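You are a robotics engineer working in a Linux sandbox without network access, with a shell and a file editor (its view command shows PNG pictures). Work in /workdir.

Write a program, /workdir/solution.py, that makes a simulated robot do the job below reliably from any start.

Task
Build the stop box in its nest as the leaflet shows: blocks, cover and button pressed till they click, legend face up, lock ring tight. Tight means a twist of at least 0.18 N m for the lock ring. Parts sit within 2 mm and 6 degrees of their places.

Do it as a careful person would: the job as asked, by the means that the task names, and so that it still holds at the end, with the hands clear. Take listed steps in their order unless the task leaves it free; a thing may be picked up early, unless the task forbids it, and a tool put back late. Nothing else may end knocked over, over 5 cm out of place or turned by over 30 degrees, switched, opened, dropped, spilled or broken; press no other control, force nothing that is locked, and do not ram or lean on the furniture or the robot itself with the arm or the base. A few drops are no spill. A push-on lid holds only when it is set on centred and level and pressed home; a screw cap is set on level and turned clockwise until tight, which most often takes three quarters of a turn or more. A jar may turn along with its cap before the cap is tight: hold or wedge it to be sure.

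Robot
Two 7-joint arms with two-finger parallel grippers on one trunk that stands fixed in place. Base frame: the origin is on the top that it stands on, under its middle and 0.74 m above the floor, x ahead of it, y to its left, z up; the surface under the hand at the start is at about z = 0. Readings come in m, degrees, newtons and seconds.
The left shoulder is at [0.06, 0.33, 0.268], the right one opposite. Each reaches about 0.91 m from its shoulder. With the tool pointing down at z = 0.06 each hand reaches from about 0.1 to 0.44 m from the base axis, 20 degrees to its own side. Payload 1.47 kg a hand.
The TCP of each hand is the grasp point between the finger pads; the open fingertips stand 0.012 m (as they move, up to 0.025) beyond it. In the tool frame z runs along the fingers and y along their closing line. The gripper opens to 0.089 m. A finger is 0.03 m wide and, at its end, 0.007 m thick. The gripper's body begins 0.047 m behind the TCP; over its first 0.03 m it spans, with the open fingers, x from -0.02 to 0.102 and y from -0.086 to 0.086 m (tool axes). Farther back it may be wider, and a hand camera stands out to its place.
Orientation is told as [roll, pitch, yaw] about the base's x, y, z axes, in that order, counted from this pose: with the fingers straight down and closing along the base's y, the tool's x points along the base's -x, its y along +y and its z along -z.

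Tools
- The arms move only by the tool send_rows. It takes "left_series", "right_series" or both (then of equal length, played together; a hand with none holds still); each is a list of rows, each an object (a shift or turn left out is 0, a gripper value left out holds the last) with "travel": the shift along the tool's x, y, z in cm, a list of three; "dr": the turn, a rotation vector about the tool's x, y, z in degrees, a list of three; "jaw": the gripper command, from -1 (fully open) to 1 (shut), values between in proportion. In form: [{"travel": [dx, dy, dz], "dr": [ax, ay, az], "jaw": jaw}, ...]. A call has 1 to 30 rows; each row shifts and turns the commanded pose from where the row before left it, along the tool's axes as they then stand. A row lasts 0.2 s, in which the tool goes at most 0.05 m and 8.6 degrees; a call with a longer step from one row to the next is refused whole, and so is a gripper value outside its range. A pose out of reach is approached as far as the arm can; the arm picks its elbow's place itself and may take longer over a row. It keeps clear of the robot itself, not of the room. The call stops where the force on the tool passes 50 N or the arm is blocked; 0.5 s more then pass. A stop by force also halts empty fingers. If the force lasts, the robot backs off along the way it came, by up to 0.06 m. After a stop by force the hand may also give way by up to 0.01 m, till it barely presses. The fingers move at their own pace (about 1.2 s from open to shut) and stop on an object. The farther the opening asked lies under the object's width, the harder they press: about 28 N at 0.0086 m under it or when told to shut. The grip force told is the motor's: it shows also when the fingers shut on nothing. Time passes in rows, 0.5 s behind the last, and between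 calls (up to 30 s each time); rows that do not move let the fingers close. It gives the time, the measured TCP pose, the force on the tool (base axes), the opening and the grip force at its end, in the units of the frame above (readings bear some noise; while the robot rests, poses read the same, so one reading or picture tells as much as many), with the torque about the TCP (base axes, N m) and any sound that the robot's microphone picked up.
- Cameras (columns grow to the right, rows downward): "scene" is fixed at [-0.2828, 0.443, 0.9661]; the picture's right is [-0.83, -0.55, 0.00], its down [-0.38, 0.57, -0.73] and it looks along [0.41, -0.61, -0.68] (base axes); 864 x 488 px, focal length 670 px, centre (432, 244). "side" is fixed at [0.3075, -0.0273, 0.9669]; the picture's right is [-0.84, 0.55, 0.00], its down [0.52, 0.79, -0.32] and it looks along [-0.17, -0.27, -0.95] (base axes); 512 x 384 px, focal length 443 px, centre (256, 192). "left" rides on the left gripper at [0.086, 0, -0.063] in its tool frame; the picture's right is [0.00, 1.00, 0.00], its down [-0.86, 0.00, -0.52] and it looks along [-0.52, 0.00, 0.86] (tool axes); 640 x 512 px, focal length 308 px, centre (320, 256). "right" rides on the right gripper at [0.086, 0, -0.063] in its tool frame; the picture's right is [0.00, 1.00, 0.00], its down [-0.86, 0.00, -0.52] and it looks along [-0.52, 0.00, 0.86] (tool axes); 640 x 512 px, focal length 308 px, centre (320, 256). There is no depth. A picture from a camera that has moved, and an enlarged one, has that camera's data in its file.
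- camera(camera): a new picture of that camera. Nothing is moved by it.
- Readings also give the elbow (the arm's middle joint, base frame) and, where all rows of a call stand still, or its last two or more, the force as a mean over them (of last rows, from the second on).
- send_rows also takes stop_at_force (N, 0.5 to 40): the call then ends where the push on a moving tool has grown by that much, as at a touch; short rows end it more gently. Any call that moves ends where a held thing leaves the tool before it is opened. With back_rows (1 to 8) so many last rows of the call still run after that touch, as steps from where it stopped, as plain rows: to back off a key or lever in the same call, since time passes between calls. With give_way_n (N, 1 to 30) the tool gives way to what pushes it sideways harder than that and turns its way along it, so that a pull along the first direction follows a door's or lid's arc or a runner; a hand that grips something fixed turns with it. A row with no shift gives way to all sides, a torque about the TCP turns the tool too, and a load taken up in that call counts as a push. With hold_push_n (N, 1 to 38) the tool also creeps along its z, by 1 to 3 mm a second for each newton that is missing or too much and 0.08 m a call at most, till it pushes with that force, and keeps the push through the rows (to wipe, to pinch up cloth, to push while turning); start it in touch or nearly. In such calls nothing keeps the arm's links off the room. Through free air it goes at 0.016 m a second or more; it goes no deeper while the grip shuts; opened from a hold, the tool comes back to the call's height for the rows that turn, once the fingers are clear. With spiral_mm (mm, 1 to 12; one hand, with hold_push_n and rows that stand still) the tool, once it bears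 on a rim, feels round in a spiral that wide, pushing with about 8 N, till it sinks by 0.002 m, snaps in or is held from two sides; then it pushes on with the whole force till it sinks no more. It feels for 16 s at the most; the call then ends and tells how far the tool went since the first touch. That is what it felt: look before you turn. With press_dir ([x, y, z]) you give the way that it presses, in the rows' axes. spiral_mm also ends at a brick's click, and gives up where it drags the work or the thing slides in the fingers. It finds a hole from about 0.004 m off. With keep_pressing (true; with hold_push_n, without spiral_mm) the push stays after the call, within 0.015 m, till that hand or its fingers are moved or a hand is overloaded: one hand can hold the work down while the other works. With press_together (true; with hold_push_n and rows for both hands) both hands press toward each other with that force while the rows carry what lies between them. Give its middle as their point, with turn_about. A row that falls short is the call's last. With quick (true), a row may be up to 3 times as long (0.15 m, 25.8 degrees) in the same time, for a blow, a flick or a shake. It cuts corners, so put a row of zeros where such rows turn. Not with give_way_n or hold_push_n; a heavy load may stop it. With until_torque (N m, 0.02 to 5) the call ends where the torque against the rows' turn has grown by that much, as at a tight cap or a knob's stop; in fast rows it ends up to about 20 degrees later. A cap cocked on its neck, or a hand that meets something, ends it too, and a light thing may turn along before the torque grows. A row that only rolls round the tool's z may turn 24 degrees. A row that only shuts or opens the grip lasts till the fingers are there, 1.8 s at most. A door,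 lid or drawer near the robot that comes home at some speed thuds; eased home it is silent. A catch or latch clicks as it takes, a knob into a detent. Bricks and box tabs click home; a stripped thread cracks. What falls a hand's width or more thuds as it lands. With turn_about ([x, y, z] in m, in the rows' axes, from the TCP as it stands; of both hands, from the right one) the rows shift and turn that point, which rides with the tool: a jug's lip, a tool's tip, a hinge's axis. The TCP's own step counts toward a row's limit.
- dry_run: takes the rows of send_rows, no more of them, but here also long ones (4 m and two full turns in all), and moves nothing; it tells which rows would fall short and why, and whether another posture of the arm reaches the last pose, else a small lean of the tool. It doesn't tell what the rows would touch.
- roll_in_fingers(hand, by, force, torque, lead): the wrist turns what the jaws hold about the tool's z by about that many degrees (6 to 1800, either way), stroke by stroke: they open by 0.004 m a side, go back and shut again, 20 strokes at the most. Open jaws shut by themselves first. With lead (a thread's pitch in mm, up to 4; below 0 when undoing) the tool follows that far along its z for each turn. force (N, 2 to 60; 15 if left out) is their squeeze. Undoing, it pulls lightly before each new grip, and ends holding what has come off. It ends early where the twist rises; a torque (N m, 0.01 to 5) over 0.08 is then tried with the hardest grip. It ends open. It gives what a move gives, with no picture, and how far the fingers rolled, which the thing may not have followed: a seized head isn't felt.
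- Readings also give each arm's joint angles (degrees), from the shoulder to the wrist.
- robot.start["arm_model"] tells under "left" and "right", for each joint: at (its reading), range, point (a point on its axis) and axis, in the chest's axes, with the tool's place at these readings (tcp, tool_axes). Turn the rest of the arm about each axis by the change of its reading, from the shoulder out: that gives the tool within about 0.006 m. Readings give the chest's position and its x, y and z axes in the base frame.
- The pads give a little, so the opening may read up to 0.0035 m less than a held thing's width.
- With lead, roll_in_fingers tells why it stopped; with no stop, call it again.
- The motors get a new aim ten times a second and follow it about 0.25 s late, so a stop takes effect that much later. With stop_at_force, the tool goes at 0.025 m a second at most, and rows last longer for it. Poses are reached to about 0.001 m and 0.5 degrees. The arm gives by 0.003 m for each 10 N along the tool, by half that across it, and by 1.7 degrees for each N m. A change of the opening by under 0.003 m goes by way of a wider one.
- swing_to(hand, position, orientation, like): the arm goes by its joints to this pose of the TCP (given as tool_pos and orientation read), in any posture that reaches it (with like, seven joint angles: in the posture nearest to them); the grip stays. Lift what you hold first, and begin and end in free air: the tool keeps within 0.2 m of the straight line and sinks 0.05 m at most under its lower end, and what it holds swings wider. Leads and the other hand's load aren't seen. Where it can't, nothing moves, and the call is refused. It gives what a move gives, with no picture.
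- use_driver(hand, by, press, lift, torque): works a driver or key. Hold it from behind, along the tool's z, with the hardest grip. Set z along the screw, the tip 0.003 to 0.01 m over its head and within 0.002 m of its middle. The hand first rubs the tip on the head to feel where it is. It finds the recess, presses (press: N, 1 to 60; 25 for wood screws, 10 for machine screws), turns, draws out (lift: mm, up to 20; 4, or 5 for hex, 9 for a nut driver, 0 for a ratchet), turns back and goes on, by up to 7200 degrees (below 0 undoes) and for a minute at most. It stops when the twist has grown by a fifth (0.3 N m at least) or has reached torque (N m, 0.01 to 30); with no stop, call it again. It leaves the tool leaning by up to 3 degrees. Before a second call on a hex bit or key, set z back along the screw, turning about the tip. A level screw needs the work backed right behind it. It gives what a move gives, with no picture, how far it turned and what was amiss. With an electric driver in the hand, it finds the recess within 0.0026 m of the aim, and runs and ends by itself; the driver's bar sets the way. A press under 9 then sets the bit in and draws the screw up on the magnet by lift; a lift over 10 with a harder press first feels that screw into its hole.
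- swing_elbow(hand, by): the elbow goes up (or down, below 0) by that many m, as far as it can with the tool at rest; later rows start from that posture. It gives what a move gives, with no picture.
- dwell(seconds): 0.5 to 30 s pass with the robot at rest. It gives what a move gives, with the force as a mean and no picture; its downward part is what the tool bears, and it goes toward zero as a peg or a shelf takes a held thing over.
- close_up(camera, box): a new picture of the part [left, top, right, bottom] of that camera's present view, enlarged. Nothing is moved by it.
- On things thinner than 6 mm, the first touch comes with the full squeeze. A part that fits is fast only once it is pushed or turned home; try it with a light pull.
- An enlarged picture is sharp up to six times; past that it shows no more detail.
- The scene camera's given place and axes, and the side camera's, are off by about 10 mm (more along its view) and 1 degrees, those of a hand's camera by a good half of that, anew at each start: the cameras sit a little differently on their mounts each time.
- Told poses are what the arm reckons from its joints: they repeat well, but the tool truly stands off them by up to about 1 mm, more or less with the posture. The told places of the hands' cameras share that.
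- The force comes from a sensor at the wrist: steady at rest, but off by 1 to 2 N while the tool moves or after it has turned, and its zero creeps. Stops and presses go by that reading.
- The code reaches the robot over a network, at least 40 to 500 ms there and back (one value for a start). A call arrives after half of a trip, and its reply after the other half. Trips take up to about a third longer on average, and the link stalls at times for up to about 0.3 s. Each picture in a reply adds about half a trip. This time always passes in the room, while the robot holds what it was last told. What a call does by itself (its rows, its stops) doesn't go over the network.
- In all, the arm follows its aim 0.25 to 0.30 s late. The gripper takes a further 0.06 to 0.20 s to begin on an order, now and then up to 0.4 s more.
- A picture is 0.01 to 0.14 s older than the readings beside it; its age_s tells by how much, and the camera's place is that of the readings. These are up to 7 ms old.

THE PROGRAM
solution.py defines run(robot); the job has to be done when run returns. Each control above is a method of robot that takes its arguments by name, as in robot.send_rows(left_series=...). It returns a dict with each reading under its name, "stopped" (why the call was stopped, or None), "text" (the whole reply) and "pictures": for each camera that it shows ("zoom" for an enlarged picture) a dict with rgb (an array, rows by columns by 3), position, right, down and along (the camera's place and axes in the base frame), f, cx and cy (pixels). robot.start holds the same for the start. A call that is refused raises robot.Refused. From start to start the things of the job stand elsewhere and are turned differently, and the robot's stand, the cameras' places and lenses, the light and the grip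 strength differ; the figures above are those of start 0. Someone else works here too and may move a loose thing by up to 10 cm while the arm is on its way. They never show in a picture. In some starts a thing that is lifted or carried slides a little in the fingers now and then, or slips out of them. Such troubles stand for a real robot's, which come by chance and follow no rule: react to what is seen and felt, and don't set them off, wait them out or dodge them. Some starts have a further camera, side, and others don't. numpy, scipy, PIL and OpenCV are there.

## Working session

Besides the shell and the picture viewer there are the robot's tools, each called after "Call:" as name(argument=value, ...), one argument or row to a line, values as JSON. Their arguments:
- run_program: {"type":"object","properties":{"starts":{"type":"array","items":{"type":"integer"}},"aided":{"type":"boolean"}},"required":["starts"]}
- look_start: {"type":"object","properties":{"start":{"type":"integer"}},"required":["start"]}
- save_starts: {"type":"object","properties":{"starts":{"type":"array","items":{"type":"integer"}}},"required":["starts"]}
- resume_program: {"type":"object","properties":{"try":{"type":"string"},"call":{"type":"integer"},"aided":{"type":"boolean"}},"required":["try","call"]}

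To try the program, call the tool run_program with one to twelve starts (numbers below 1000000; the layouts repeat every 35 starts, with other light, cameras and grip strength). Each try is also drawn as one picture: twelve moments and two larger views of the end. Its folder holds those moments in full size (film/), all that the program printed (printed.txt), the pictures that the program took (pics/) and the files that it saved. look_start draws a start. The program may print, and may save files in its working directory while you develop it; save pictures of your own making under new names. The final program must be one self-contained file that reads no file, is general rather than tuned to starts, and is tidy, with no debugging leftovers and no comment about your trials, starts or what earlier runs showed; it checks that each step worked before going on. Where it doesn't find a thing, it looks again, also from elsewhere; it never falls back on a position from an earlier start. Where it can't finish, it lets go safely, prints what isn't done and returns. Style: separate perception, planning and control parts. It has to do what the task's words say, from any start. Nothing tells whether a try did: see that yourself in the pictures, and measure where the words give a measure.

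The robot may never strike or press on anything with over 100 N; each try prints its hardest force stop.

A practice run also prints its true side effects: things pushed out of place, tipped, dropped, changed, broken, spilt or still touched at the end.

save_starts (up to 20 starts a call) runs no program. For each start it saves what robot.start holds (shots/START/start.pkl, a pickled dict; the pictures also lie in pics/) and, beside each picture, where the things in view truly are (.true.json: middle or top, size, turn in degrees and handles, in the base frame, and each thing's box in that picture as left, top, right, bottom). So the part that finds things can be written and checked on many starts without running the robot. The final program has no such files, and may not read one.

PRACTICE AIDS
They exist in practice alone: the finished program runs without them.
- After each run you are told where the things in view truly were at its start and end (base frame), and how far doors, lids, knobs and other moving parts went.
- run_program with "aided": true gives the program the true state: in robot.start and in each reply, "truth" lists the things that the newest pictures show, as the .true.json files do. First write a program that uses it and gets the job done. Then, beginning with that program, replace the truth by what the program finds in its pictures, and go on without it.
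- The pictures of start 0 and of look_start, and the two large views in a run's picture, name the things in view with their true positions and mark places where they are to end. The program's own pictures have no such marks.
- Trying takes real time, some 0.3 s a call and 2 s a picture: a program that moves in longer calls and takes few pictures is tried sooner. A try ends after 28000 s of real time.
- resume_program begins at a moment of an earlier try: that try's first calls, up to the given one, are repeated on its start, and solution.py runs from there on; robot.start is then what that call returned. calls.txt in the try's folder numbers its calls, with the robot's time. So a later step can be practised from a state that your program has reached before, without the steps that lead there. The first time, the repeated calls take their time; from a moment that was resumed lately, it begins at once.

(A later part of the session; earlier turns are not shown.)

Call:
run_program(
  starts=[0,5,27,9],
  aided=true,
)

```text
start 0: the program ran to its end; ended at 507 s after 376 calls; force stops 0; side effects: none; picture: runs/027_start0/film.png
truly, at the start (base frame, m): cable gland middle [0.176, -0.045, 0.01], turned -157.0 degrees; legend plate middle [0.308, -0.06, 0.018], turned -90.0 degrees; stop box cover middle [0.198, -0.572, 0.031], turned 65.0 degrees; lock ring middle [0.346, -0.152, 0.005], turned 32.0 degrees; mushroom button middle [0.166, -0.233, 0.014], turned 140.0 degrees; red contact block middle [0.219, -0.1, 0.022], turned 74.0 degrees; green contact block middle [0.384, -0.247, 0.022], turned 71.0 degrees; red contact block middle [0.422, -0.38, 0.022], turned -62.0 degrees; leaflet middle [0.571, -0.2, 0.133], turned -89.0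 degrees; stop box base middle [0.283, -0.365, 0.021], turned -90.0 degrees; worn brake disc middle [0.233, 0.09, 0.008], turned -80.0 degrees; leaflet middle [0.572, 0.295, 0.133], turned -90.0 degrees
truly, at the end (base frame, m): cable gland middle [0.283, -0.41, 0.025], turned -90.0 degrees; legend plate middle [0.282, -0.365, 0.064], turned -89.0 degrees; stop box cover middle [0.283, -0.365, 0.06], turned 1.0 degrees; lock ring middle [0.283, -0.365, 0.07], turned -35.0 degrees; mushroom button middle [0.166, -0.233, 0.014], turned 140.0 degrees; red contact block middle [0.283, -0.381, 0.032], turned -90.0 degrees; green contact block middle [0.283, -0.365, 0.032], turned -90.0 degrees; red contact block middle [0.283, -0.349, 0.032], turned 90.0 degrees; stop box base middle [0.283, -0.365, 0.021], turned -90.0 degrees; leaflet middle [0.571, -0.2, 0.133], turned -89.0 degrees
Stopped: the lock ring did not get tight. Not done: ring, button.

start 5: the program ran to its end; ended at 364 s after 267 calls; force stops 0; side effects: none; picture: runs/027_start5/film.png
truly, at the start (base frame, m): cable gland middle [0.149, -0.158, 0.01], turned 84.0 degrees; legend plate middle [0.258, -0.06, 0.018], turned -90.0 degrees; stop box cover middle [0.287, -0.208, 0.031], turned 162.0 degrees; lock ring middle [0.362, -0.427, 0.005], turned -18.0 degrees; mushroom button middle [0.194, -0.246, 0.014], turned 24.0 degrees; red contact block middle [0.261, -0.485, 0.022], turned 172.0 degrees; green contact block middle [0.23, 0.016, 0.022], turned -24.0 degrees; red contact block middle [0.324, -0.117, 0.022], turned 179.0 degrees; leaflet middle [0.529, -0.33, 0.133], turned -91.0 degrees; stop box base middle [0.233, -0.365, 0.021], turned -90.0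 degrees; worn brake disc middle [0.183, 0.09, 0.008], turned -80.0 degrees; leaflet middle [0.522, 0.295, 0.133], turned -90.0 degrees
truly, at the end (base frame, m): cable gland middle [0.149, -0.158, 0.01], turned 84.0 degrees; legend plate middle [0.258, -0.06, 0.018], turned -90.0 degrees; stop box cover middle [0.287, -0.208, 0.031], turned 162.0 degrees; lock ring middle [0.362, -0.427, 0.005], turned -18.0 degrees; mushroom button middle [0.194, -0.246, 0.014], turned 24.0 degrees; red contact block middle [0.233, -0.381, 0.032], turned 90.0 degrees; green contact block middle [0.233, -0.365, 0.032], turned 90.0 degrees; red contact block middle [0.233, -0.349, 0.032], turned 90.0 degrees; leaflet middle [0.529, -0.33, 0.133], turned -91.0 degrees; stop box base middle [0.233, -0.365, 0.021], turned -90.0 degrees; joint cover middle [0.223, 0.225, 0.083], turned -90.0 degrees; leaflet middle [0.522, 0.295, 0.133], turned -90.0 degrees
Stopped: the gland could not be taken. Not done: gland, cover, legend, ring, button.

start 27: the program ran to its end; ended at 616 s after 419 calls; force stops 0; side effects: none; picture: runs/027_start27/film.png
truly, at the start (base frame, m): cable gland middle [0.352, -0.132, 0.01], turned 5.0 degrees; legend plate middle [0.258, 0.14, 0.018], turned -90.0 degrees; stop box cover middle [0.084, -0.166, 0.031], turned -146.0 degrees; lock ring middle [0.342, -0.207, 0.005], turned -93.0 degrees; mushroom button middle [0.28, -0.065, 0.014], turned -7.0 degrees; red contact block middle [0.342, -0.063, 0.022], turned 30.0 degrees; green contact block middle [0.103, 0.005, 0.022], turned 18.0 degrees; red contact block middle [-0.019, 0.169, 0.022], turned -12.0 degrees; safety goggles middle [0.418, -0.68, 0.257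], turned -80.0 degrees; leaflet middle [0.523, -0.019, 0.133], turned -93.0 degrees; top tool cabinet drawer middle [0.316, -0.83, 0.123], slid to 0.0 (shut 0.0, open 0.375); stop box base middle [0.233, -0.165, 0.021], turned -90.0 degrees; second tool cabinet drawer middle [0.316, -0.83, 0.015], slid to 0.0 (shut 0.0, open 0.375)
truly, at the end (base frame, m): cable gland middle [0.234, -0.21, 0.025], turned -90.0 degrees; legend plate middle [0.233, -0.165, 0.064], turned -90.0 degrees; stop box cover middle [0.233, -0.165, 0.06], turned -180.0 degrees; lock ring middle [0.233, -0.165, 0.07], turned -11.0 degrees; mushroom button middle [0.28, -0.065, 0.014], turned -7.0 degrees; red contact block middle [0.233, -0.149, 0.032], turned 90.0 degrees; green contact block middle [0.233, -0.165, 0.032], turned -90.0 degrees; red contact block middle [0.233, -0.181, 0.032], turned 91.0 degrees; stop box base middle [0.233, -0.165, 0.021], turned -90.0 degrees; joint cover middle [0.223, 0.425, 0.083], turned -90.0 degrees; leaflet middle [0.523, -0.019, 0.133], turned -93.0 degrees; leaflet middle [0.522, 0.495, 0.133], turned -90.0 degrees
truly, parts that move: top tool cabinet drawer slides from 0 (shut) to 375 (open) mm: 0 at the start, 0 to 0 on the way, 0 at the end; second tool cabinet drawer slides from 0 (shut) to 375 (open) mm: 0 at the start, 0 to 0 on the way, 0 at the end
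Stopped: the lock ring did not get tight. Not done: ring, button.

start 9: the program ran to its end; ended at 358 s after 216 calls; force stops 0; side effects: none; picture: runs/027_start9/film.png
truly, at the start (base frame, m): cable gland middle [0.442, -0.08, 0.01], turned 76.0 degrees; legend plate middle [0.358, -0.06, 0.018], turned -90.0 degrees; stop box cover middle [0.45, -0.286, 0.031], turned -155.0 degrees; lock ring middle [0.224, -0.451, 0.005], turned -79.0 degrees; mushroom button middle [0.281, -0.191, 0.014], turned -26.0 degrees; red contact block middle [0.314, -0.292, 0.022], turned 145.0 degrees; green contact block middle [0.438, -0.174, 0.022], turned -172.0 degrees; red contact block middle [0.157, 0.002, 0.022], turned 58.0 degrees; stop box base middle [0.333, -0.365, 0.021], turned -90.0 degrees; leaflet middle [0.626, -0.357, 0.133], turned -87.0 degrees; joint cover middle [0.323, 0.225, 0.083], turned -90.0 degrees; worn brake disc middle [0.283, 0.09, 0.008], turned -80.0 degrees; leaflet middle [0.622, 0.295, 0.133], turned -90.0 degrees
truly, at the end (base frame, m): cable gland middle [0.442, -0.08, 0.01], turned 76.0 degrees; legend plate middle [0.358, -0.06, 0.018], turned -90.0 degrees; stop box cover middle [0.45, -0.286, 0.031], turned -155.0 degrees; lock ring middle [0.224, -0.451, 0.005], turned -79.0 degrees; mushroom button middle [0.281, -0.191, 0.014], turned -26.0 degrees; red contact block middle [0.333, -0.349, 0.032], turned -90.0 degrees; green contact block middle [0.468, -0.209, 0.006], turned 155.0 degrees; red contact block middle [0.157, 0.002, 0.022], turned 58.0 degrees; joint cover middle [0.323, 0.225, 0.083], turned -90.0 degrees; worn brake disc middle [0.283, 0.09, 0.008], turned -80.0 degrees
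the green block slipped out of the fingers
Stopped: the green block could not be taken. Not done: green block, red block, gland, cover, legend, ring, button.
```

```bash
cd /workdir; ls; ls src dev runs; wc -l src/*.py; cat dev/build.sh; cat dev/log.py
```

```text
__pycache__
dev
pics
runs
shots
solution.py
src
start0
tmp
dev:
P0.pkl
P1.pkl
build.sh
bundle.pkl
c1.py
c2.py
c3.py
c4.py
c5.py
c6.py
c7.py
c8.py
c9.py
common.py
devlib.py
dims.py
e1.py
e10.py
e11.py
e12.py
e2.py
e3.py
e4.py
e5.py
e6.py
e7.py
e8.py
e9.py
exp_common.py
f1.py
f2.py
f3.py
fingers.pkl
fit0.py
h1.py
h2.py
k1.py
k2.py
kin.py
lay.py
lib0.py
log.py
m1.py
m2.py
m3.py
m4.py
m5.py
m6.py
mnt.py
mnt2.py
p1.py
r1.py
show.py
summ.py
v1.py

runs:
003_start0
004_start0
005_start0
006_start0
007_start0
008_start0
009_start0
010_start0
011_start0
012_start0
013_start0
014_start0
015_start0
016_start0
017_start0
018_start0
019_start0
020_start0
021_start0
021_start14
021_start27
021_start31
022_start1
022_start10
022_start11
022_start12
022_start2
022_start3
022_start4
022_start5
022_start6
022_start7
022_start8
022_start9
023_start13
023_start15
023_start16
023_start17
023_start18
023_start19
023_start20
023_start21
023_start22
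023_start23
024_start24
024_start25
024_start26
024_start28
024_start29
024_start30
024_start32
024_start33
024_start34
025_start5
027_start0
027_start27
027_start5
027_start9

src:
00_head.py
10_shapes.py
20_view.py
25_kinds.py
30_find.py
35_room.py
36_measure.py
40_chain.py
45_plan.py
50_arm.py
60_hands.py
70_job.py
  109 src/00_head.py
  146 src/10_shapes.py
  223 src/20_view.py
   66 src/25_kinds.py
   98 src/30_find.py
   32 src/35_room.py
   94 src/36_measure.py
   67 src/40_chain.py
  118 src/45_plan.py
  136 src/50_arm.py
  212 src/60_hands.py
  223 src/70_job.py
 1524 total
#!/bin/bash
# build.sh [final | tail.py]
cd /workdir
if [ "$1" = final ]; then cat src/[0-9]*.py | grep -v '  #D$' > solution.py; else cat src/[0-9]*.py dev/log.py $1 > solution.py; fi
python3 -m py_compile solution.py


import pickle, time, traceback
np.set_printoptions(precision=2, suppress=True, linewidth=200)
LOG = open("log.txt", "w"); VIEWS = []; T0 = time.time()
def vec(T): return np.r_[T[:3, 3], heading(T)]
def note(*words): print(*words, file=LOG, flush=True)
def log_call(arm, control, arguments, reply):
    if control in ("camera", "close_up"): return
    extra = [l[:110] for l in reply["text"].split("\n") if l.startswith(("heard", "stopped"))]
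    rows = arguments.get(arm.side + "_series", [])
    note("   ", reply["t"], arm.side[0], control[:5], len(rows), vec(arm.pose), "F", np.array(arm.reading("contact_force")), "tz", arm.twist,
         "gap %.1f" % arm.gap, arm.reading("grip_force"), "J", np.round(arm.reading("joint angles")).astype(int)[[1, 2, 3, 6]], *extra)
def log_view(arm, picture, tool):
    note("view", len(VIEWS))
    VIEWS.append(dict(f=picture["f"], cx=picture["cx"], cy=picture["cy"], tool=tool, gap=arm.gap, side=arm.side, mount=arm.camera.mount,
                      tint=(arm.camera.table_tint, arm.camera.contrast), truth=arm.readings.get("truth")))
    pickle.dump(VIEWS, open("views.pkl", "wb"))
def log_things(hands):
    for t in hands.planner.loose: note("thing", t.kind.name, vec(t.pose), round(getattr(t, "score", 0), 2))
def log_truth(hands, kind, pose):
    key = {"red block": "red contact", "green block": "green contact", "cover": "box cover", "ring": "lock ring"}.get(kind.name, kind.name)
    c = moved(pose, kind.solid.middle); VIEWS[-1].setdefault("items", []).append((kind.name, pose)); pickle.dump(VIEWS, open("views.pkl", "wb"))
    ts = [t for t in hands.arm.readings.get("truth") or [] if key in t["name"]]
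    if ts:
        t = min(ts, key=lambda t: np.linalg.norm(np.multiply(t["centre"], 1000) - c))
        note("truth", kind.name, "err", c - np.multiply(t["centre"], 1000), "yaw %.1f" % wrap(heading(pose) - t["yaw"], kind.period or 360), "tilt", t["tilt"], "lean %.1f" % lean(pose), t["foot_top_z"])
_run = run
def run(robot):
    try: _run(robot)
    except Exception: note(traceback.format_exc()); raise
    finally: note("real time %.0f" % (time.time() - T0))
```

```bash
cd /workdir; cat src/00_head.py src/10_shapes.py src/20_view.py
```

```text
"""Builds the emergency stop box in its nest.

Lengths are in mm and angles in degrees; only the class Arm speaks the robot's units.
A pose is a 4 x 4 matrix, in the base frame unless its name says otherwise.
"""
import re
from dataclasses import dataclass
from functools import cached_property, partial

import cv2
import numpy as np
from scipy import ndimage
from scipy.optimize import linear_sum_assignment
from scipy.spatial import ConvexHull, cKDTree
from scipy.spatial.transform import Rotation


# ======================================================================================
# Geometry
# ======================================================================================

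def shift(x=0.0, y=0.0, z=0.0):
    pose = np.eye(4)
    pose[:3, 3] = x, y, z
    return pose


def turn(x=0.0, y=0.0, z=0.0):
    """The turn given by a rotation vector."""
    pose = np.eye(4)
    pose[:3, :3] = cv2.Rodrigues(np.radians([x, y, z]))[0]
    return pose


def motion(vector):
    """A shift followed by a turn, from six numbers."""
    return shift(*vector[:3]) @ turn(*vector[3:6])


def inverse(pose):
    back = np.eye(4)
    back[:3, :3] = pose[:3, :3].T
    back[:3, 3] = -pose[:3, :3].T @ pose[:3, 3]
    return back


def moved(pose, points):
    return np.asarray(points, float) @ pose[:3, :3].T + pose[:3, 3]


def turn_between(first, second):
    """The rotation vector from one pose to another, in the axes of the first."""
    return Rotation.from_matrix(first[:3, :3].T @ second[:3, :3]).as_rotvec(degrees=True)


def angle_between(first, second):
    return np.linalg.norm(turn_between(first, second))


def distance(first, second):
    return np.linalg.norm(first[:3, 3] - second[:3, 3])


def blend(first, second, share):
    between = first @ turn(*turn_between(first, second) * share)
    between[:3, 3] += (second[:3, 3] - first[:3, 3]) * share
    return between


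def heading(pose):
    return np.degrees(np.arctan2(pose[1, 0], pose[0, 0]))


def lean(pose):
    """How far a pose's z axis is from straight up."""
    return np.degrees(np.arccos(np.clip(pose[2, 2], -1, 1)))


def wrap(angle, period=360):
    return (angle + period / 2) % period - period / 2


def box(xs, ys, zs, chamfer=0.0):
    """The corners of a box, given by its two limits along each axis."""
    corners = np.array([(x, y, z) for x in xs for y in ys for z in zs], float)
    if not chamfer:
        return corners
    inward = np.sign(corners.mean(0) - corners) * chamfer
    return np.vstack([corners + inward * (1 - axis) for axis in np.eye(3)])


def lathe(*profile, sides=48):
    """The corners of a body round the z axis, from (radius, height) pairs."""
    angles = np.linspace(0, 2 * np.pi, sides, endpoint=False)
    return np.array([(r * np.cos(a), r * np.sin(a), z) for r, z in profile for a in angles])


def at_height(pose, height):
    return shift(z=height - pose[2, 3]) @ pose


POINT_DOWN = turn(y=180)


def hand_at(x, y, z, side, tilt=0.0):
    """The tool pointing down with its camera toward side; a tilt leans the wrist the camera's way."""
    return shift(x, y, z) @ turn(z=side) @ turn(y=tilt) @ turn(z=180) @ POINT_DOWN


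# ======================================================================================
# Shapes of the parts and of the hand
# ======================================================================================

class Solid:
    """A union of convex pieces that tells which of its edges an eye sees.

    Blank pieces hide edges but have none of their own. Marks are further edges, each a closed or
    open line of points with the direction that it faces. A bore is given by its two rims.
    """

    def __init__(self, pieces, blanks=(), marks=(), bore=(), creases=False, spacing=1.5):
        self.pieces = list(pieces) + list(blanks)
        self.bore = bore
        self.corners = np.vstack(self.pieces)
        self.middle = (self.corners.min(0) + self.corners.max(0)) / 2
        self.radius = np.linalg.norm(self.corners - self.middle, axis=1).max()
        hulls = [ConvexHull(piece) for piece in self.pieces]
        self.planes = [np.unique(hull.equations.round(6), axis=0) for hull in hulls]
        lines = [line for hull in hulls[:len(pieces)] for line in self._hull_edges(hull, creases)]
        for points, facing in marks:
            points = np.asarray(points, float)
            lines += [(a, b, facing, facing, True) for a, b in zip(points, points[1:])]
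        samples = []
        for a, b, left, right, sharp in lines:
            length = np.linalg.norm(b - a)
            count = int(round(length / spacing + 0.2))
            samples += [np.r_[a + (b - a) * (i + 0.5) / count, (b - a) / length, left, right, sharp]
                        for i in range(count)]
        self.samples = np.array(samples).reshape(-1, 13)

    @staticmethod
    def _hull_edges(hull, creases):
        for face, neighbours in enumerate(hull.neighbors):
            for other in neighbours[neighbours > face]:
                left, right = hull.equations[[face, other], :3]
                if left @ right < 0.9999:
                    a, b = hull.points[np.intersect1d(hull.simplices[face], hull.simplices[other])]
                    yield a, b, left, right, creases and left @ right < 0.6

    @cached_property
    def cloud(self):
        """Points that fill the solid."""
        low, high = self.corners.min(0), self.corners.max(0)
        grid = np.mgrid[tuple(slice(a + 0.1, b - 0.1, 1j * (2 + (b - a) // 5)) for a, b in zip(low, high))]
        grid = grid.reshape(3, -1).T
        within = np.any([(grid @ planes[:, :3].T + planes[:, 3]).max(1) < 0 for planes in self.planes], axis=0)
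        return np.vstack([grid[within], self.corners])

    def crossed(self, points, eye):
        """For each line of sight: whether the solid lies before the point, and whether behind it."""
        before, behind = np.zeros((2, len(points)), bool)
        for planes in self.planes:
            height = points @ planes[:, :3].T + planes[:, 3] + 0.05
            slope = (eye - points) @ planes[:, :3].T + 1e-12
            reach = -height / slope
            enter = np.where(slope < 0, reach, -np.inf).max(1)
            leave = np.where(slope > 0, reach, np.inf).min(1)
            before |= (enter < leave) & (leave > 0)
            behind |= (enter < leave) & (leave <= 0)
        return before, behind

    def edges(self, eye):
        """Points on the visible edges, their directions, their outward normals, which are outline."""
        points, along, left, right = (self.samples[:, i:i + 3] for i in (0, 3, 6, 9))
        sight = eye - points
        sight /= np.linalg.norm(sight, axis=1, keepdims=True)
        faces = np.stack([(left * sight).sum(1), (right * sight).sum(1)])
        contour = faces.prod(0) < 0
        chosen = np.flatnonzero(contour | (faces.min(0) > 0.15) & (self.samples[:, 12] > 0))
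        before, behind = self.crossed(points[chosen], eye)
        chosen, behind = chosen[~before], behind[~before]
        return points[chosen], along[chosen], (left + right)[chosen], contour[chosen] & ~behind


UP = (0, 0, 1)


def circle(radius, height):
    points = lathe((radius, height))
    return np.vstack([points, points[:1]])


def along_x(points):
    return moved(turn(y=90), points)


def rim_marks():
    """The edges of the base's rim: the inner ones, and the outer ones as seen from across the base."""
    marks = []
    for wall in (turn(z=angle) for angle in (0, 90, 180, 270)):
        for ends in ((-28, -13), (13, 28)):
            marks.append((moved(wall, [(31.15, y, 36) for y in ends]), UP))
            marks.append((moved(wall, [(34.15, y, 36) for y in ends]), moved(wall, (-0.93, 0, -0.37))))
    return marks


def slot_marks():
    """The sides of the slot, on both faces of its wall and across the rim."""
    marks = []
    for y in (-10, 10):
        marks += [([(31, y, 20), (31, y, 35)], (-1, 0, 0)), ([(34, y, 20), (34, y, 35)], (1, 0, 0)),
                  ([(31, y, 36), (34, y, 36)], UP)]
    return marks


# Each part stands on z = 0 of its own frame. The base's frame lies on the table under its middle,
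# with x toward the slot; the gland's lies under its groove, with x toward its nose.
BLOCK = Solid([box((-6, 6), (-17, 17), (0, 40), 0.8)], blanks=[box((-2.5, 2.5), (-4, 4), (39, 44))])
GLAND = Solid([box((-4.7, -1.7), (-13, 13), (0, 20.6)), box((1.7, 4.7), (-13, 13), (0, 20.6)),
               along_x(lathe((11.55, 4.7), (11.55, 20.7), sides=6) @ turn(z=30)[:3, :3]) + (0, 0, 10.3),
               along_x(lathe((8.5, 20.7), (8.5, 25.7), (4.5, 28.7), sides=32)) + (0, 0, 10.3)],
              blanks=[box((-1.8, 1.8), (-9.7, 9.7), (0, 20.6))], creases=True)
COVER = Solid([box((-34, 34), (-34, 34), (6, 32), 1.0), lathe((11, 32), (11, 46), (10, 47), sides=32)],
              blanks=[lathe((5, 47), (5, 61), sides=12)])
LEGEND = Solid([lathe((28.4, 0), (29, 0.6), (29, 2.4), (28.4, 3), sides=72)])
RING = Solid([lathe((16.1, 0), (16.1, 10))], marks=[(circle(12.6, 10), UP)],
             bore=(circle(10, 0), circle(10, 10)), creases=True)
BUTTON = Solid([lathe((20, 12), (20, 21), (15, 26), (8, 27.7), (2, 28), sides=64),
                lathe((10, 0), (10, 12), sides=32)])
NEST = Solid([box((-55.35, 55.35), (-55.35, 55.35), (0, 6))],
             blanks=[box((-35, 35), (-35, 35), (6, 36)), box((-40, 40), (-40, 40), (6, 16))], spacing=3)
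STAND = Solid([], blanks=[box((-28, 28), (-28, 28), (0, 7)), lathe((16, 7), (16, 16), sides=12),
                          lathe((11, 16), (11, 22), sides=12)])
RIM = Solid([], blanks=[box((-30, 30), (-30, 30), (6, 7))], marks=rim_marks(), spacing=2)
SLOT = Solid([], blanks=[box((-30, 30), (-30, 30), (6, 7))], marks=slot_marks(), spacing=1)
TRUNK = Solid([], blanks=[lathe((50, 0), (50, 62), sides=24), box((-60, 78), (-26, 26), (100, 127)),
                          lathe((20, 0), (20, 600), sides=12)])

FULL_GAP = 88.7
CAMERA_MOUNT = shift(86, 0, -63) @ turn(y=-31.16) @ turn(z=90)


def fingertip(gap):
    """How far the fingertips stand beyond the TCP: they swing on links of 55 mm."""
    return np.sqrt(55 ** 2 - (35.47 - (FULL_GAP - gap) / 2) ** 2) - 31.04


def fingers(gap):
    """The two fingers in the tool's frame."""
    tip, inner = fingertip(gap), gap / 2
    one = [box((-14.5, 14.5), (inner, inner + 6), (tip - 37, tip)),
           box((-16, 16), (inner + 5, inner + 12), (tip - 45, tip - 16)),
           box((-18, 18), (inner + 3, inner + 24), (tip - 80, tip - 38))]
    return Solid([], blanks=one + [piece * (1, -1, 1) for piece in one])

# ======================================================================================
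# Perception: pictures, and fitting shapes to their edges
# ======================================================================================

BRIGHTNESS = np.full((1, 3), 0.577, np.float32)
HUE = np.array([(1, -1, 0), (0.5, 0.5, -1), (0.12, 0.12, 0.12)], np.float32)


TABLE, RED, GREEN, YELLOW, GREY, WHITE, SHADE, OTHER, HIDDEN = range(9)


def tints(picture):
    """How bright each pixel is, how pale (against green) and how warm, as logarithms."""
    red, green, blue = np.moveaxis(np.log(picture + 8), -1, 0)
    return green, red + blue - 2 * green, red - blue


def commonest(first, second):
    counts, firsts, seconds = np.histogram2d(first, second, 120, ((-0.8, 0.4), (-0.6, 0.6)))
    row, column = np.unravel_index(ndimage.gaussian_filter(counts, 2).argmax(), counts.shape)
    return firsts[row:row + 2].mean(), seconds[column:column + 2].mean()


class Camera:
    """What has been learnt of a hand's camera: how it sits on the hand, and how it shows colours."""

    def __init__(self):
        self.mount = CAMERA_MOUNT
        self.calibrated = False
        self.table_tint = self.contrast = None

    def learn_colours(self, views):
        """Notes the tint of the green table, and how far that is from the tint of white things."""
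        bright, pale, warm = tints(np.vstack([view.smooth[::2, ::2].reshape(-1, 3) for view in views]))
        brightest = bright + pale / 2 > np.percentile(bright + pale / 2, 93)
        white = commonest(pale[brightest], warm[brightest])
        greenish = (pale < white[0] - 0.09) & (np.abs(warm - white[1]) < 0.15)
        self.table_tint = commonest(pale[greenish], warm[greenish])
        self.contrast = np.clip(white[0] - self.table_tint[0], 0.12, 0.3)

    def colour_classes(self, picture, shadow_width):
        """Names each pixel's colour, relative to the table around it: that undoes wide shadows."""
        bright, pale, warm = tints(picture)
        pale, warm = (pale - self.table_tint[0]) / self.contrast, (warm - self.table_tint[1]) / self.contrast
        likely = (np.abs(pale + 0.45) < 0.95) & (np.abs(warm) < 0.55)
        bright = bright - (np.median(bright[likely]) if likely.any() else bright.mean())
        weight = ndimage.uniform_filter(likely + 0.005, shadow_width)
        bright, pale, warm = (layer - ndimage.uniform_filter(layer * likely, shadow_width) / weight
                              for layer in (bright, pale, warm))
        grey = (np.abs(pale - 1.4) < 0.85) & (np.abs(warm - 0.3) < 1)
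        table = (np.abs(pale) < 0.9) & (np.abs(warm) < 0.7)
        tests = {RED: (pale > 1.6) & (warm > 1.6), GREEN: (pale < -0.8) & (np.abs(warm) < -0.6 * pale),
                 YELLOW: (pale < 1.2) & (warm > np.clip(1.15 - 2 * bright, 0.8, 2.2)),
                 WHITE: grey & (bright > 0.2), GREY: grey, SHADE: table & (bright < -0.27), TABLE: table}
        return np.select(list(tests.values()), list(tests), OTHER).astype(np.uint8)


class View:
    """A picture from a hand's camera, with the pose of the tool and the gap of the fingers."""

    def __init__(self, picture, tool, gap, camera):
        self.rgb = np.asarray(picture["rgb"])
        self.smooth = cv2.GaussianBlur(self.rgb.astype(np.float32), (0, 0), 1.0)
        self.size = np.array(self.rgb.shape[1::-1])
        self.focal = picture["f"]
        self.centre = np.array([picture["cx"], picture["cy"]]) - 0.5
        self.tool, self.gap, self.camera = tool, gap, camera
        self.fingers = fingers(gap)

    @property
    def pose(self):
        return self.tool @ self.camera.mount

    def pixels(self, in_camera):
        return self.centre + self.focal * in_camera[..., :2] / np.maximum(in_camera[..., 2:], 1.0)

    def project(self, points):
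        return self.pixels(moved(inverse(self.pose), points))

    def on_level(self, pixels, height):
        """Where the lines of sight through pixels meet a level plane."""
        flat = (np.asarray(pixels, float) - self.centre) / self.focal
        rays = np.concatenate([flat, np.ones_like(flat[..., :1])], -1) @ self.pose[:3, :3].T
        return self.pose[:3, 3] + rays * (height - self.pose[2, 3]) / np.minimum(rays[..., 2:], -1e-6)

    def scale(self, point):
        """Pixels to a millimetre at a point."""
        return self.focal / max(moved(inverse(self.pose), point)[2], 1.0)

    def inside(self, pixels, margin=3):
        return ((pixels >= margin) & (pixels < self.size - margin)).all(-1)

    @cached_property
    def colours(self):
        colours = self.camera.colour_classes(self.smooth, int(60 * self.focal / self.pose[2, 3]))
        colours[grown(self.silhouette(self.fingers, self.tool), 12)] = HIDDEN
        return colours

    def silhouette(self, solid, pose, corner=(0, 0), size=None):
        """The pixels that a solid covers, in the whole picture or in a window of it."""
        place = inverse(self.pose) @ pose

        def filled(*pieces):
            mask = np.zeros((self.size if size is None else size)[::-1], np.uint8)
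            for piece in pieces:
                pixels = np.round((self.pixels(moved(place, piece)) - corner) * 16).astype(np.int32)
                cv2.fillConvexPoly(mask, cv2.convexHull(pixels), 1, cv2.LINE_8, 4)
            return mask > 0

        mask = filled(*solid.pieces)
        return mask & ~(filled(solid.bore[0]) & filled(solid.bore[1])) if solid.bore else mask

    def edges(self, solid, pose, screens=()):
        """The edges of a solid that this view shows; screens are (solid, pose) pairs that hide."""
        eye = self.pose[:3, 3]
        points, along, outward, outline = solid.edges(moved(inverse(pose), eye))
        world = moved(pose, points)
        pixels = self.project(world)
        seen = self.inside(pixels)
        for screen, place in [(self.fingers, self.tool), *screens]:
            back = inverse(place)
            seen &= ~screen.crossed(moved(back, world), moved(back, eye))[0]
        step = self.project(moved(pose, points + 0.1 * along)) - pixels
        normals = step[:, ::-1] * (1, -1) / (np.linalg.norm(step, axis=1, keepdims=True) + 1e-9)
        away = self.project(moved(pose, points + 0.1 * outward)) - pixels
        normals *= np.where((normals * away).sum(1) < 0, -1, 1)[:, None]
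        return Edges(points[seen], pixels[seen], normals[seen], outline[seen], seen.mean() if len(seen) else 0)


@dataclass
class Edges:
    points: np.ndarray
    pixels: np.ndarray
    normals: np.ndarray
    outline: np.ndarray
    share_seen: float


def grown(mask, pixels):
    return cv2.distanceTransform((~mask).view(np.uint8), cv2.DIST_L2, 3) <= pixels


def closed(mask, pixels):
    return ~grown(~grown(mask, pixels), pixels)


def sample(image, pixels):
    flat = pixels.reshape(len(pixels), -1, 2).astype(np.float32)
    values = cv2.remap(image, flat[..., 0], flat[..., 1], cv2.INTER_LINEAR, borderMode=cv2.BORDER_REPLICATE)
    return values.reshape(pixels.shape[:-1] + image.shape[2:])


def edge_strengths(view, edges, offsets, channels):
    """The change of colour across each edge, at these offsets along its normal."""
    steps = np.r_[offsets[0] - 1, offsets[0] - 0.5, offsets, offsets[-1] + 0.5, offsets[-1] + 1]
    across = edges.normals[:, None, None] * steps[:, None, None]
    beside = edges.normals[:, None, None, ::-1] * (1, -1) * np.array([-2.0, 0, 2])[:, None]
    profile = sample(view.smooth, edges.pixels[:, None, None] + across + beside).mean(2) @ channels.T
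    return np.linalg.norm(profile[:, 4:] - profile[:, :-4], axis=2)


def find_edges(view, edges, reach, channels):
    """The offset of the clearest edge within reach pixels of each expected one, and whether there is one."""
    offsets = np.arange(-np.ceil(reach) - 1, np.ceil(reach) + 1.1, 0.5)
    strength = edge_strengths(view, edges, offsets, channels)
    peak = (strength[:, 1:-1] >= strength[:, :-2]) & (strength[:, 1:-1] >= strength[:, 2:])
    best = (peak * strength[:, 1:-1] * np.exp(-(offsets[1:-1] / (reach + 1)) ** 2)).argmax(1)
    rows = np.arange(len(best))
    before, top, after = (strength[rows, best + i] for i in range(3))
    fraction = np.clip(0.5 * (before - after) / (before - 2 * top + after - 1e-9), -0.5, 0.5)
    return offsets[best + 1] + 0.5 * fraction, peak[rows, best] & (top > 4)


@dataclass
class Sight:
    """A solid in a view; place gives its pose in the camera's frame from the unknowns of a fit."""
    view: View
    solid: Solid
    place: object
    channels: np.ndarray
    screens: tuple = ()
    slack: float = 0.12


def fit_edges(sights, spread, reaches, start=None):
    """Finds the unknowns that lay the solids' edges on those of the pictures.

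    spread is how far each unknown is expected from zero, reaches how far (mm) edges are sought in each
    round. Returns the unknowns and, for each sight, the share of its edges that were met.
    """
    spread = np.asarray(spread, float)
    unknowns = np.zeros(len(spread)) if start is None else np.array(start, float)

    def measure(sight, reach):
        pose = sight.view.pose @ sight.place(unknowns)
        edges = sight.view.edges(sight.solid, pose, sight.screens)
        if len(edges.points) < 8:
            return None
        scale = sight.view.scale(moved(pose, sight.solid.middle))
        offsets, found = find_edges(sight.view, edges, reach * scale, sight.channels)
        return sight, edges, offsets, found, scale

    for reach in reaches:
        slopes, misses = [np.zeros((0, len(spread)))], [np.zeros(0)]
        for sight, edges, offsets, found, scale in filter(None, (measure(sight, reach) for sight in sights)):
            tolerance = max(reach * scale / 3, sight.slack * scale, 0.5)
            nudged = [sight.view.pixels(moved(sight.place(unknowns + nudge), edges.points)) - edges.pixels
                      for nudge in 0.01 * np.eye(len(spread))]
            slopes.append((nudged * edges.normals).sum(2).T[found] / 0.01 / tolerance)
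            misses.append(offsets[found] / tolerance)
        slopes, misses, step = np.vstack(slopes), np.concatenate(misses), np.zeros(len(spread))
        for _ in range(15):
            weighted = slopes.T * 0.25 / (1 + (misses - slopes @ step) ** 2)
            step = np.linalg.solve(weighted @ slopes + np.diag(spread ** -2.0),
                                   weighted @ misses - unknowns / spread ** 2)
        unknowns = unknowns + step
    shares = []
    for sight in sights:
        target = measure(sight, 0.6)
        shares.append(np.mean(target[3] & (np.abs(target[2]) < 0.35 * target[4] + 0.5)) if target else 0.0)
    return unknowns, shares
```

```bash
cd /workdir; cat src/25_kinds.py src/30_find.py src/35_room.py
```

```text
# ======================================================================================
# The things of the job
# ======================================================================================

@dataclass(eq=False)
class Grip:
    """A way to hold a part: where the fingertips go and to which side the camera stands, in its frame."""
    tips: tuple
    side: float
    width: float
    opening: float

    def tool(self, tilt=0.0):
        """The tool's pose in the part's frame. A tilted finger holds with its lower corner."""
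        corner = shift(z=6.3 * abs(np.sin(np.radians(tilt))))
        return corner @ hand_at(*self.tips, self.side, tilt) @ shift(-8 * np.sign(tilt), 0, -fingertip(self.width))


@dataclass(eq=False)
class Kind:
    """A kind of thing: how it looks, how it may lie on the table, and how it is held."""
    name: str
    solid: Solid
    colours: tuple = ()
    channels: np.ndarray = None
    period: float = 0  # the least turn about its z axis that leaves it the same; 0 for a round one
    grips: tuple = ()  # to fit it with
    spare_grips: tuple = ()  # to move it with, where they differ
    rests: tuple = (np.eye(4),)

    def alike(self, pose):
        """The poses that look the same as this one."""
        return [pose @ turn(z=angle) for angle in np.arange(0, 360, self.period or 15)]


@dataclass(eq=False)
class Thing:
    kind: Kind
    pose: np.ndarray

    @property
    def middle(self):
        return moved(self.pose, self.kind.solid.middle)

    @property
    def cloud(self):
        return moved(self.pose, self.kind.solid.cloud)


BLOCK_GRIPS = (Grip((7, 0, 31), 0, 34, 48),), (Grip((0, 0, 20), 0, 34, 52), Grip((0, 0, 20), 90, 12, 32))
GLAND_GRIPS = (tuple(Grip((21.5, 0, 3.5), side, 23.1, 38) for side in (0, 180)),
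               (*(Grip((0, 0, 3.5), side, 26, 44) for side in (0, 180)),
                *(Grip((12, 0, 3.5), side, 33.4, 52) for side in (90, -90))))
KINDS = {kind.name: kind for kind in (
    Kind("nest", NEST, (GREY, WHITE), HUE, 90),
    Kind("stand", STAND),
    Kind("rim", RIM, channels=BRIGHTNESS),
    Kind("red block", BLOCK, (RED,), HUE, 180, *BLOCK_GRIPS),
    Kind("green block", BLOCK, (GREEN,), HUE, 180, *BLOCK_GRIPS),
    Kind("gland", GLAND, (GREY, SHADE), BRIGHTNESS, 360, *GLAND_GRIPS),
    Kind("cover", COVER, (YELLOW,), HUE, 90, (Grip((0, 0, 14), 0, 68, 84),)),
    Kind("legend", LEGEND, (YELLOW,), HUE, 0, (Grip((0, 0, -1.5), 0, 58, 74),), rests=(shift(z=16), np.eye(4))),
    Kind("ring", RING, (GREY, SHADE), BRIGHTNESS, 0, (Grip((0, 0, 3), 0, 32.8, 48),)),
    Kind("button", BUTTON, (RED,), HUE, 0, (Grip((0, 0, 10), 0, 39.2, 56),)))}


# ======================================================================================
# Perception: finding things by their colour and outline
# ======================================================================================

LEAST_MATCH = 0.52


def overlap(view, kind, pose):
    """How well a thing's silhouette agrees with the patch of its colour, from 0 to 1; None if hidden."""
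    middle = moved(pose, kind.solid.middle)
    scale, pixel = view.scale(middle), view.project(middle)
    if not view.inside(pixel):
        return None
    half = int(1.5 * scale * kind.solid.radius) + 5
    corner = pixel.astype(int) - half
    colours = cv2.warpAffine(view.colours, np.c_[np.eye(2), -corner], (2 * half, 2 * half),
                             flags=cv2.INTER_NEAREST, borderValue=HIDDEN)
    shape = view.silhouette(kind.solid, pose, corner, colours.shape)
    seen, own = shape & (colours != HIDDEN), np.any([colours == colour for colour in kind.colours], axis=0)
    if seen.sum() < 0.7 * shape.sum():
        return None
    return (own & seen).sum() / (seen | own & grown(shape, 2 + 0.25 * half)).sum()


def match(views, kind, pose):
    """The mean overlap in the views that show the place. Of several views two must; one may disagree."""
    overlaps = sorted(share for share in (overlap(view, kind, pose) for view in views) if share is not None)
    overlaps = overlaps[len(overlaps) > 2:]
    return sum(overlaps) / max(len(overlaps), min(len(views), 2))


def patches(view, kind):
    """The middles of the patches of a kind's colour that have a fitting size and lie on the table."""
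    count, patch, boxes, middles = cv2.connectedComponentsWithStats(np.isin(view.colours, kind.colours).view(np.uint8))
    for index in np.flatnonzero(boxes[1:, 4] > 25) + 1:
        across = 2 * kind.solid.radius * view.scale(view.on_level(middles[index], 10))
        if 0.3 < boxes[index, 2:4].max() / across < 1.5:
            left, top, width, height = boxes[index, :4]
            window = np.s_[max(top - 8, 0):top + height + 8, max(left - 8, 0):left + width + 8]
            own = patch[window] == index
            if np.mean(np.isin(view.colours[window][grown(own, 7) & ~grown(own, 3)], (TABLE, SHADE))) > 0.3:
                yield middles[index]


def settle(views, kind, pose):
    """Turns and shifts a thing on the table to where it matches the views best."""
    def altered(x, y, angle):
        middle = moved(pose, kind.solid.middle)
        return shift(*middle + (x, y, 0)) @ turn(z=angle) @ shift(*-middle) @ pose

    period = kind.period if lean(pose) < 1 or lean(pose) > 179 else 360
    best, pose = max(((match(views, kind, altered(0, 0, angle)), altered(0, 0, angle))
                      for angle in np.arange(0, period or 1, 15)), key=lambda pair: pair[0])
    for step in (4, 2, 1):
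        steps = step * np.diag([1, 1, 3])[:3 if period else 2]
        for _ in range(6):
            score, nearby = max(((match(views, kind, altered(*move)), altered(*move)) for move in (*steps, *-steps)),
                                key=lambda pair: pair[0])
            if score <= best:
                break
            best, pose = score, nearby
    return best, pose


def candidates(views, kind):
    """Each place where a thing of this kind may lie, with its match."""
    for rest in kind.rests:
        tried, middle = [], moved(rest, kind.solid.middle)
        for view in views:
            for pixel in patches(view, kind):
                place = view.on_level(pixel, middle[2])
                pose = shift(*place - middle) @ rest
                if all(np.linalg.norm(place - other) > 12 for other in tried) and match(views, kind, pose) > 0.15:
                    tried.append(place)
                    score, pose = settle(views, kind, pose)
                    if score > LEAST_MATCH:
                        yield score, Thing(kind, pose)


def find_things(views, wanted, known=()):
    """The best matches for a list of kinds, each at a place of its own, away from the known things."""
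    def together(first, second):
        return np.linalg.norm((first.middle - second.middle)[:2]) < 22

    places = []
    for score, thing in sorted((pair for kind in dict.fromkeys(wanted) for pair in candidates(views, kind)),
                               key=lambda pair: -pair[0]):
        if not any(together(thing, other) for other in known):
            place = next((place for place in places if any(together(thing, other) for _, other in place.values())), {})
            if not place:
                places.append(place)
            thing.score = score  #D
            place.setdefault(thing.kind, (score, thing))
    scores = np.array([[place.get(kind, [0])[0] for place in places] for kind in wanted])
    return [places[column][wanted[row]][1] for row, column in zip(*linear_sum_assignment(-scores ** 2))
            if scores[row, column]]


class Room:
    """What stands on the table besides the job's things: the space that no picture has shown to be empty."""
    CELL, LEVEL, TALLEST = 8, 12, 300

    def __init__(self, views, things):
        self.cells = np.moveaxis(np.mgrid[-160:800:self.CELL, -880:600:self.CELL], 0, -1).astype(float)
        self.heights = np.full(self.cells.shape[:2], self.TALLEST)
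        for view in views:
            self.carve(view, self.clear_pixels(view, things))
        lowest = ndimage.minimum_filter(self.heights, 3)
        layers = [np.insert(self.cells[(lowest <= level) & (level <= self.heights)], 2, level, axis=1)
                  for level in range(self.LEVEL, self.TALLEST + 1, self.LEVEL)]
        self.cloud = np.vstack([TRUNK.cloud, *layers])

    @staticmethod
    def clear_pixels(view, things):
        """Where a view shows the table with its white tape, or a known thing with its shadow."""
        scale = view.focal / view.pose[2, 3]
        clear = ~closed(view.colours != TABLE, 4)
        for thing in things:
            clear |= grown(view.silhouette(thing.kind.solid, thing.pose), 8 * scale)
        clear |= closed(clear, 18 * scale) & np.isin(view.colours, (WHITE, GREY))
        return closed(clear, 6 * scale) & (view.colours != HIDDEN)

    def carve(self, view, clear):
        for level in range(0, self.TALLEST, self.LEVEL):
            pixels = view.project(np.insert(self.cells, 2, level, axis=2)).round().astype(int)
            empty = view.inside(pixels) & (self.heights > level)
            empty[empty] = clear[pixels[empty][:, 1], pixels[empty][:, 0]]
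            self.heights[empty] = level
```

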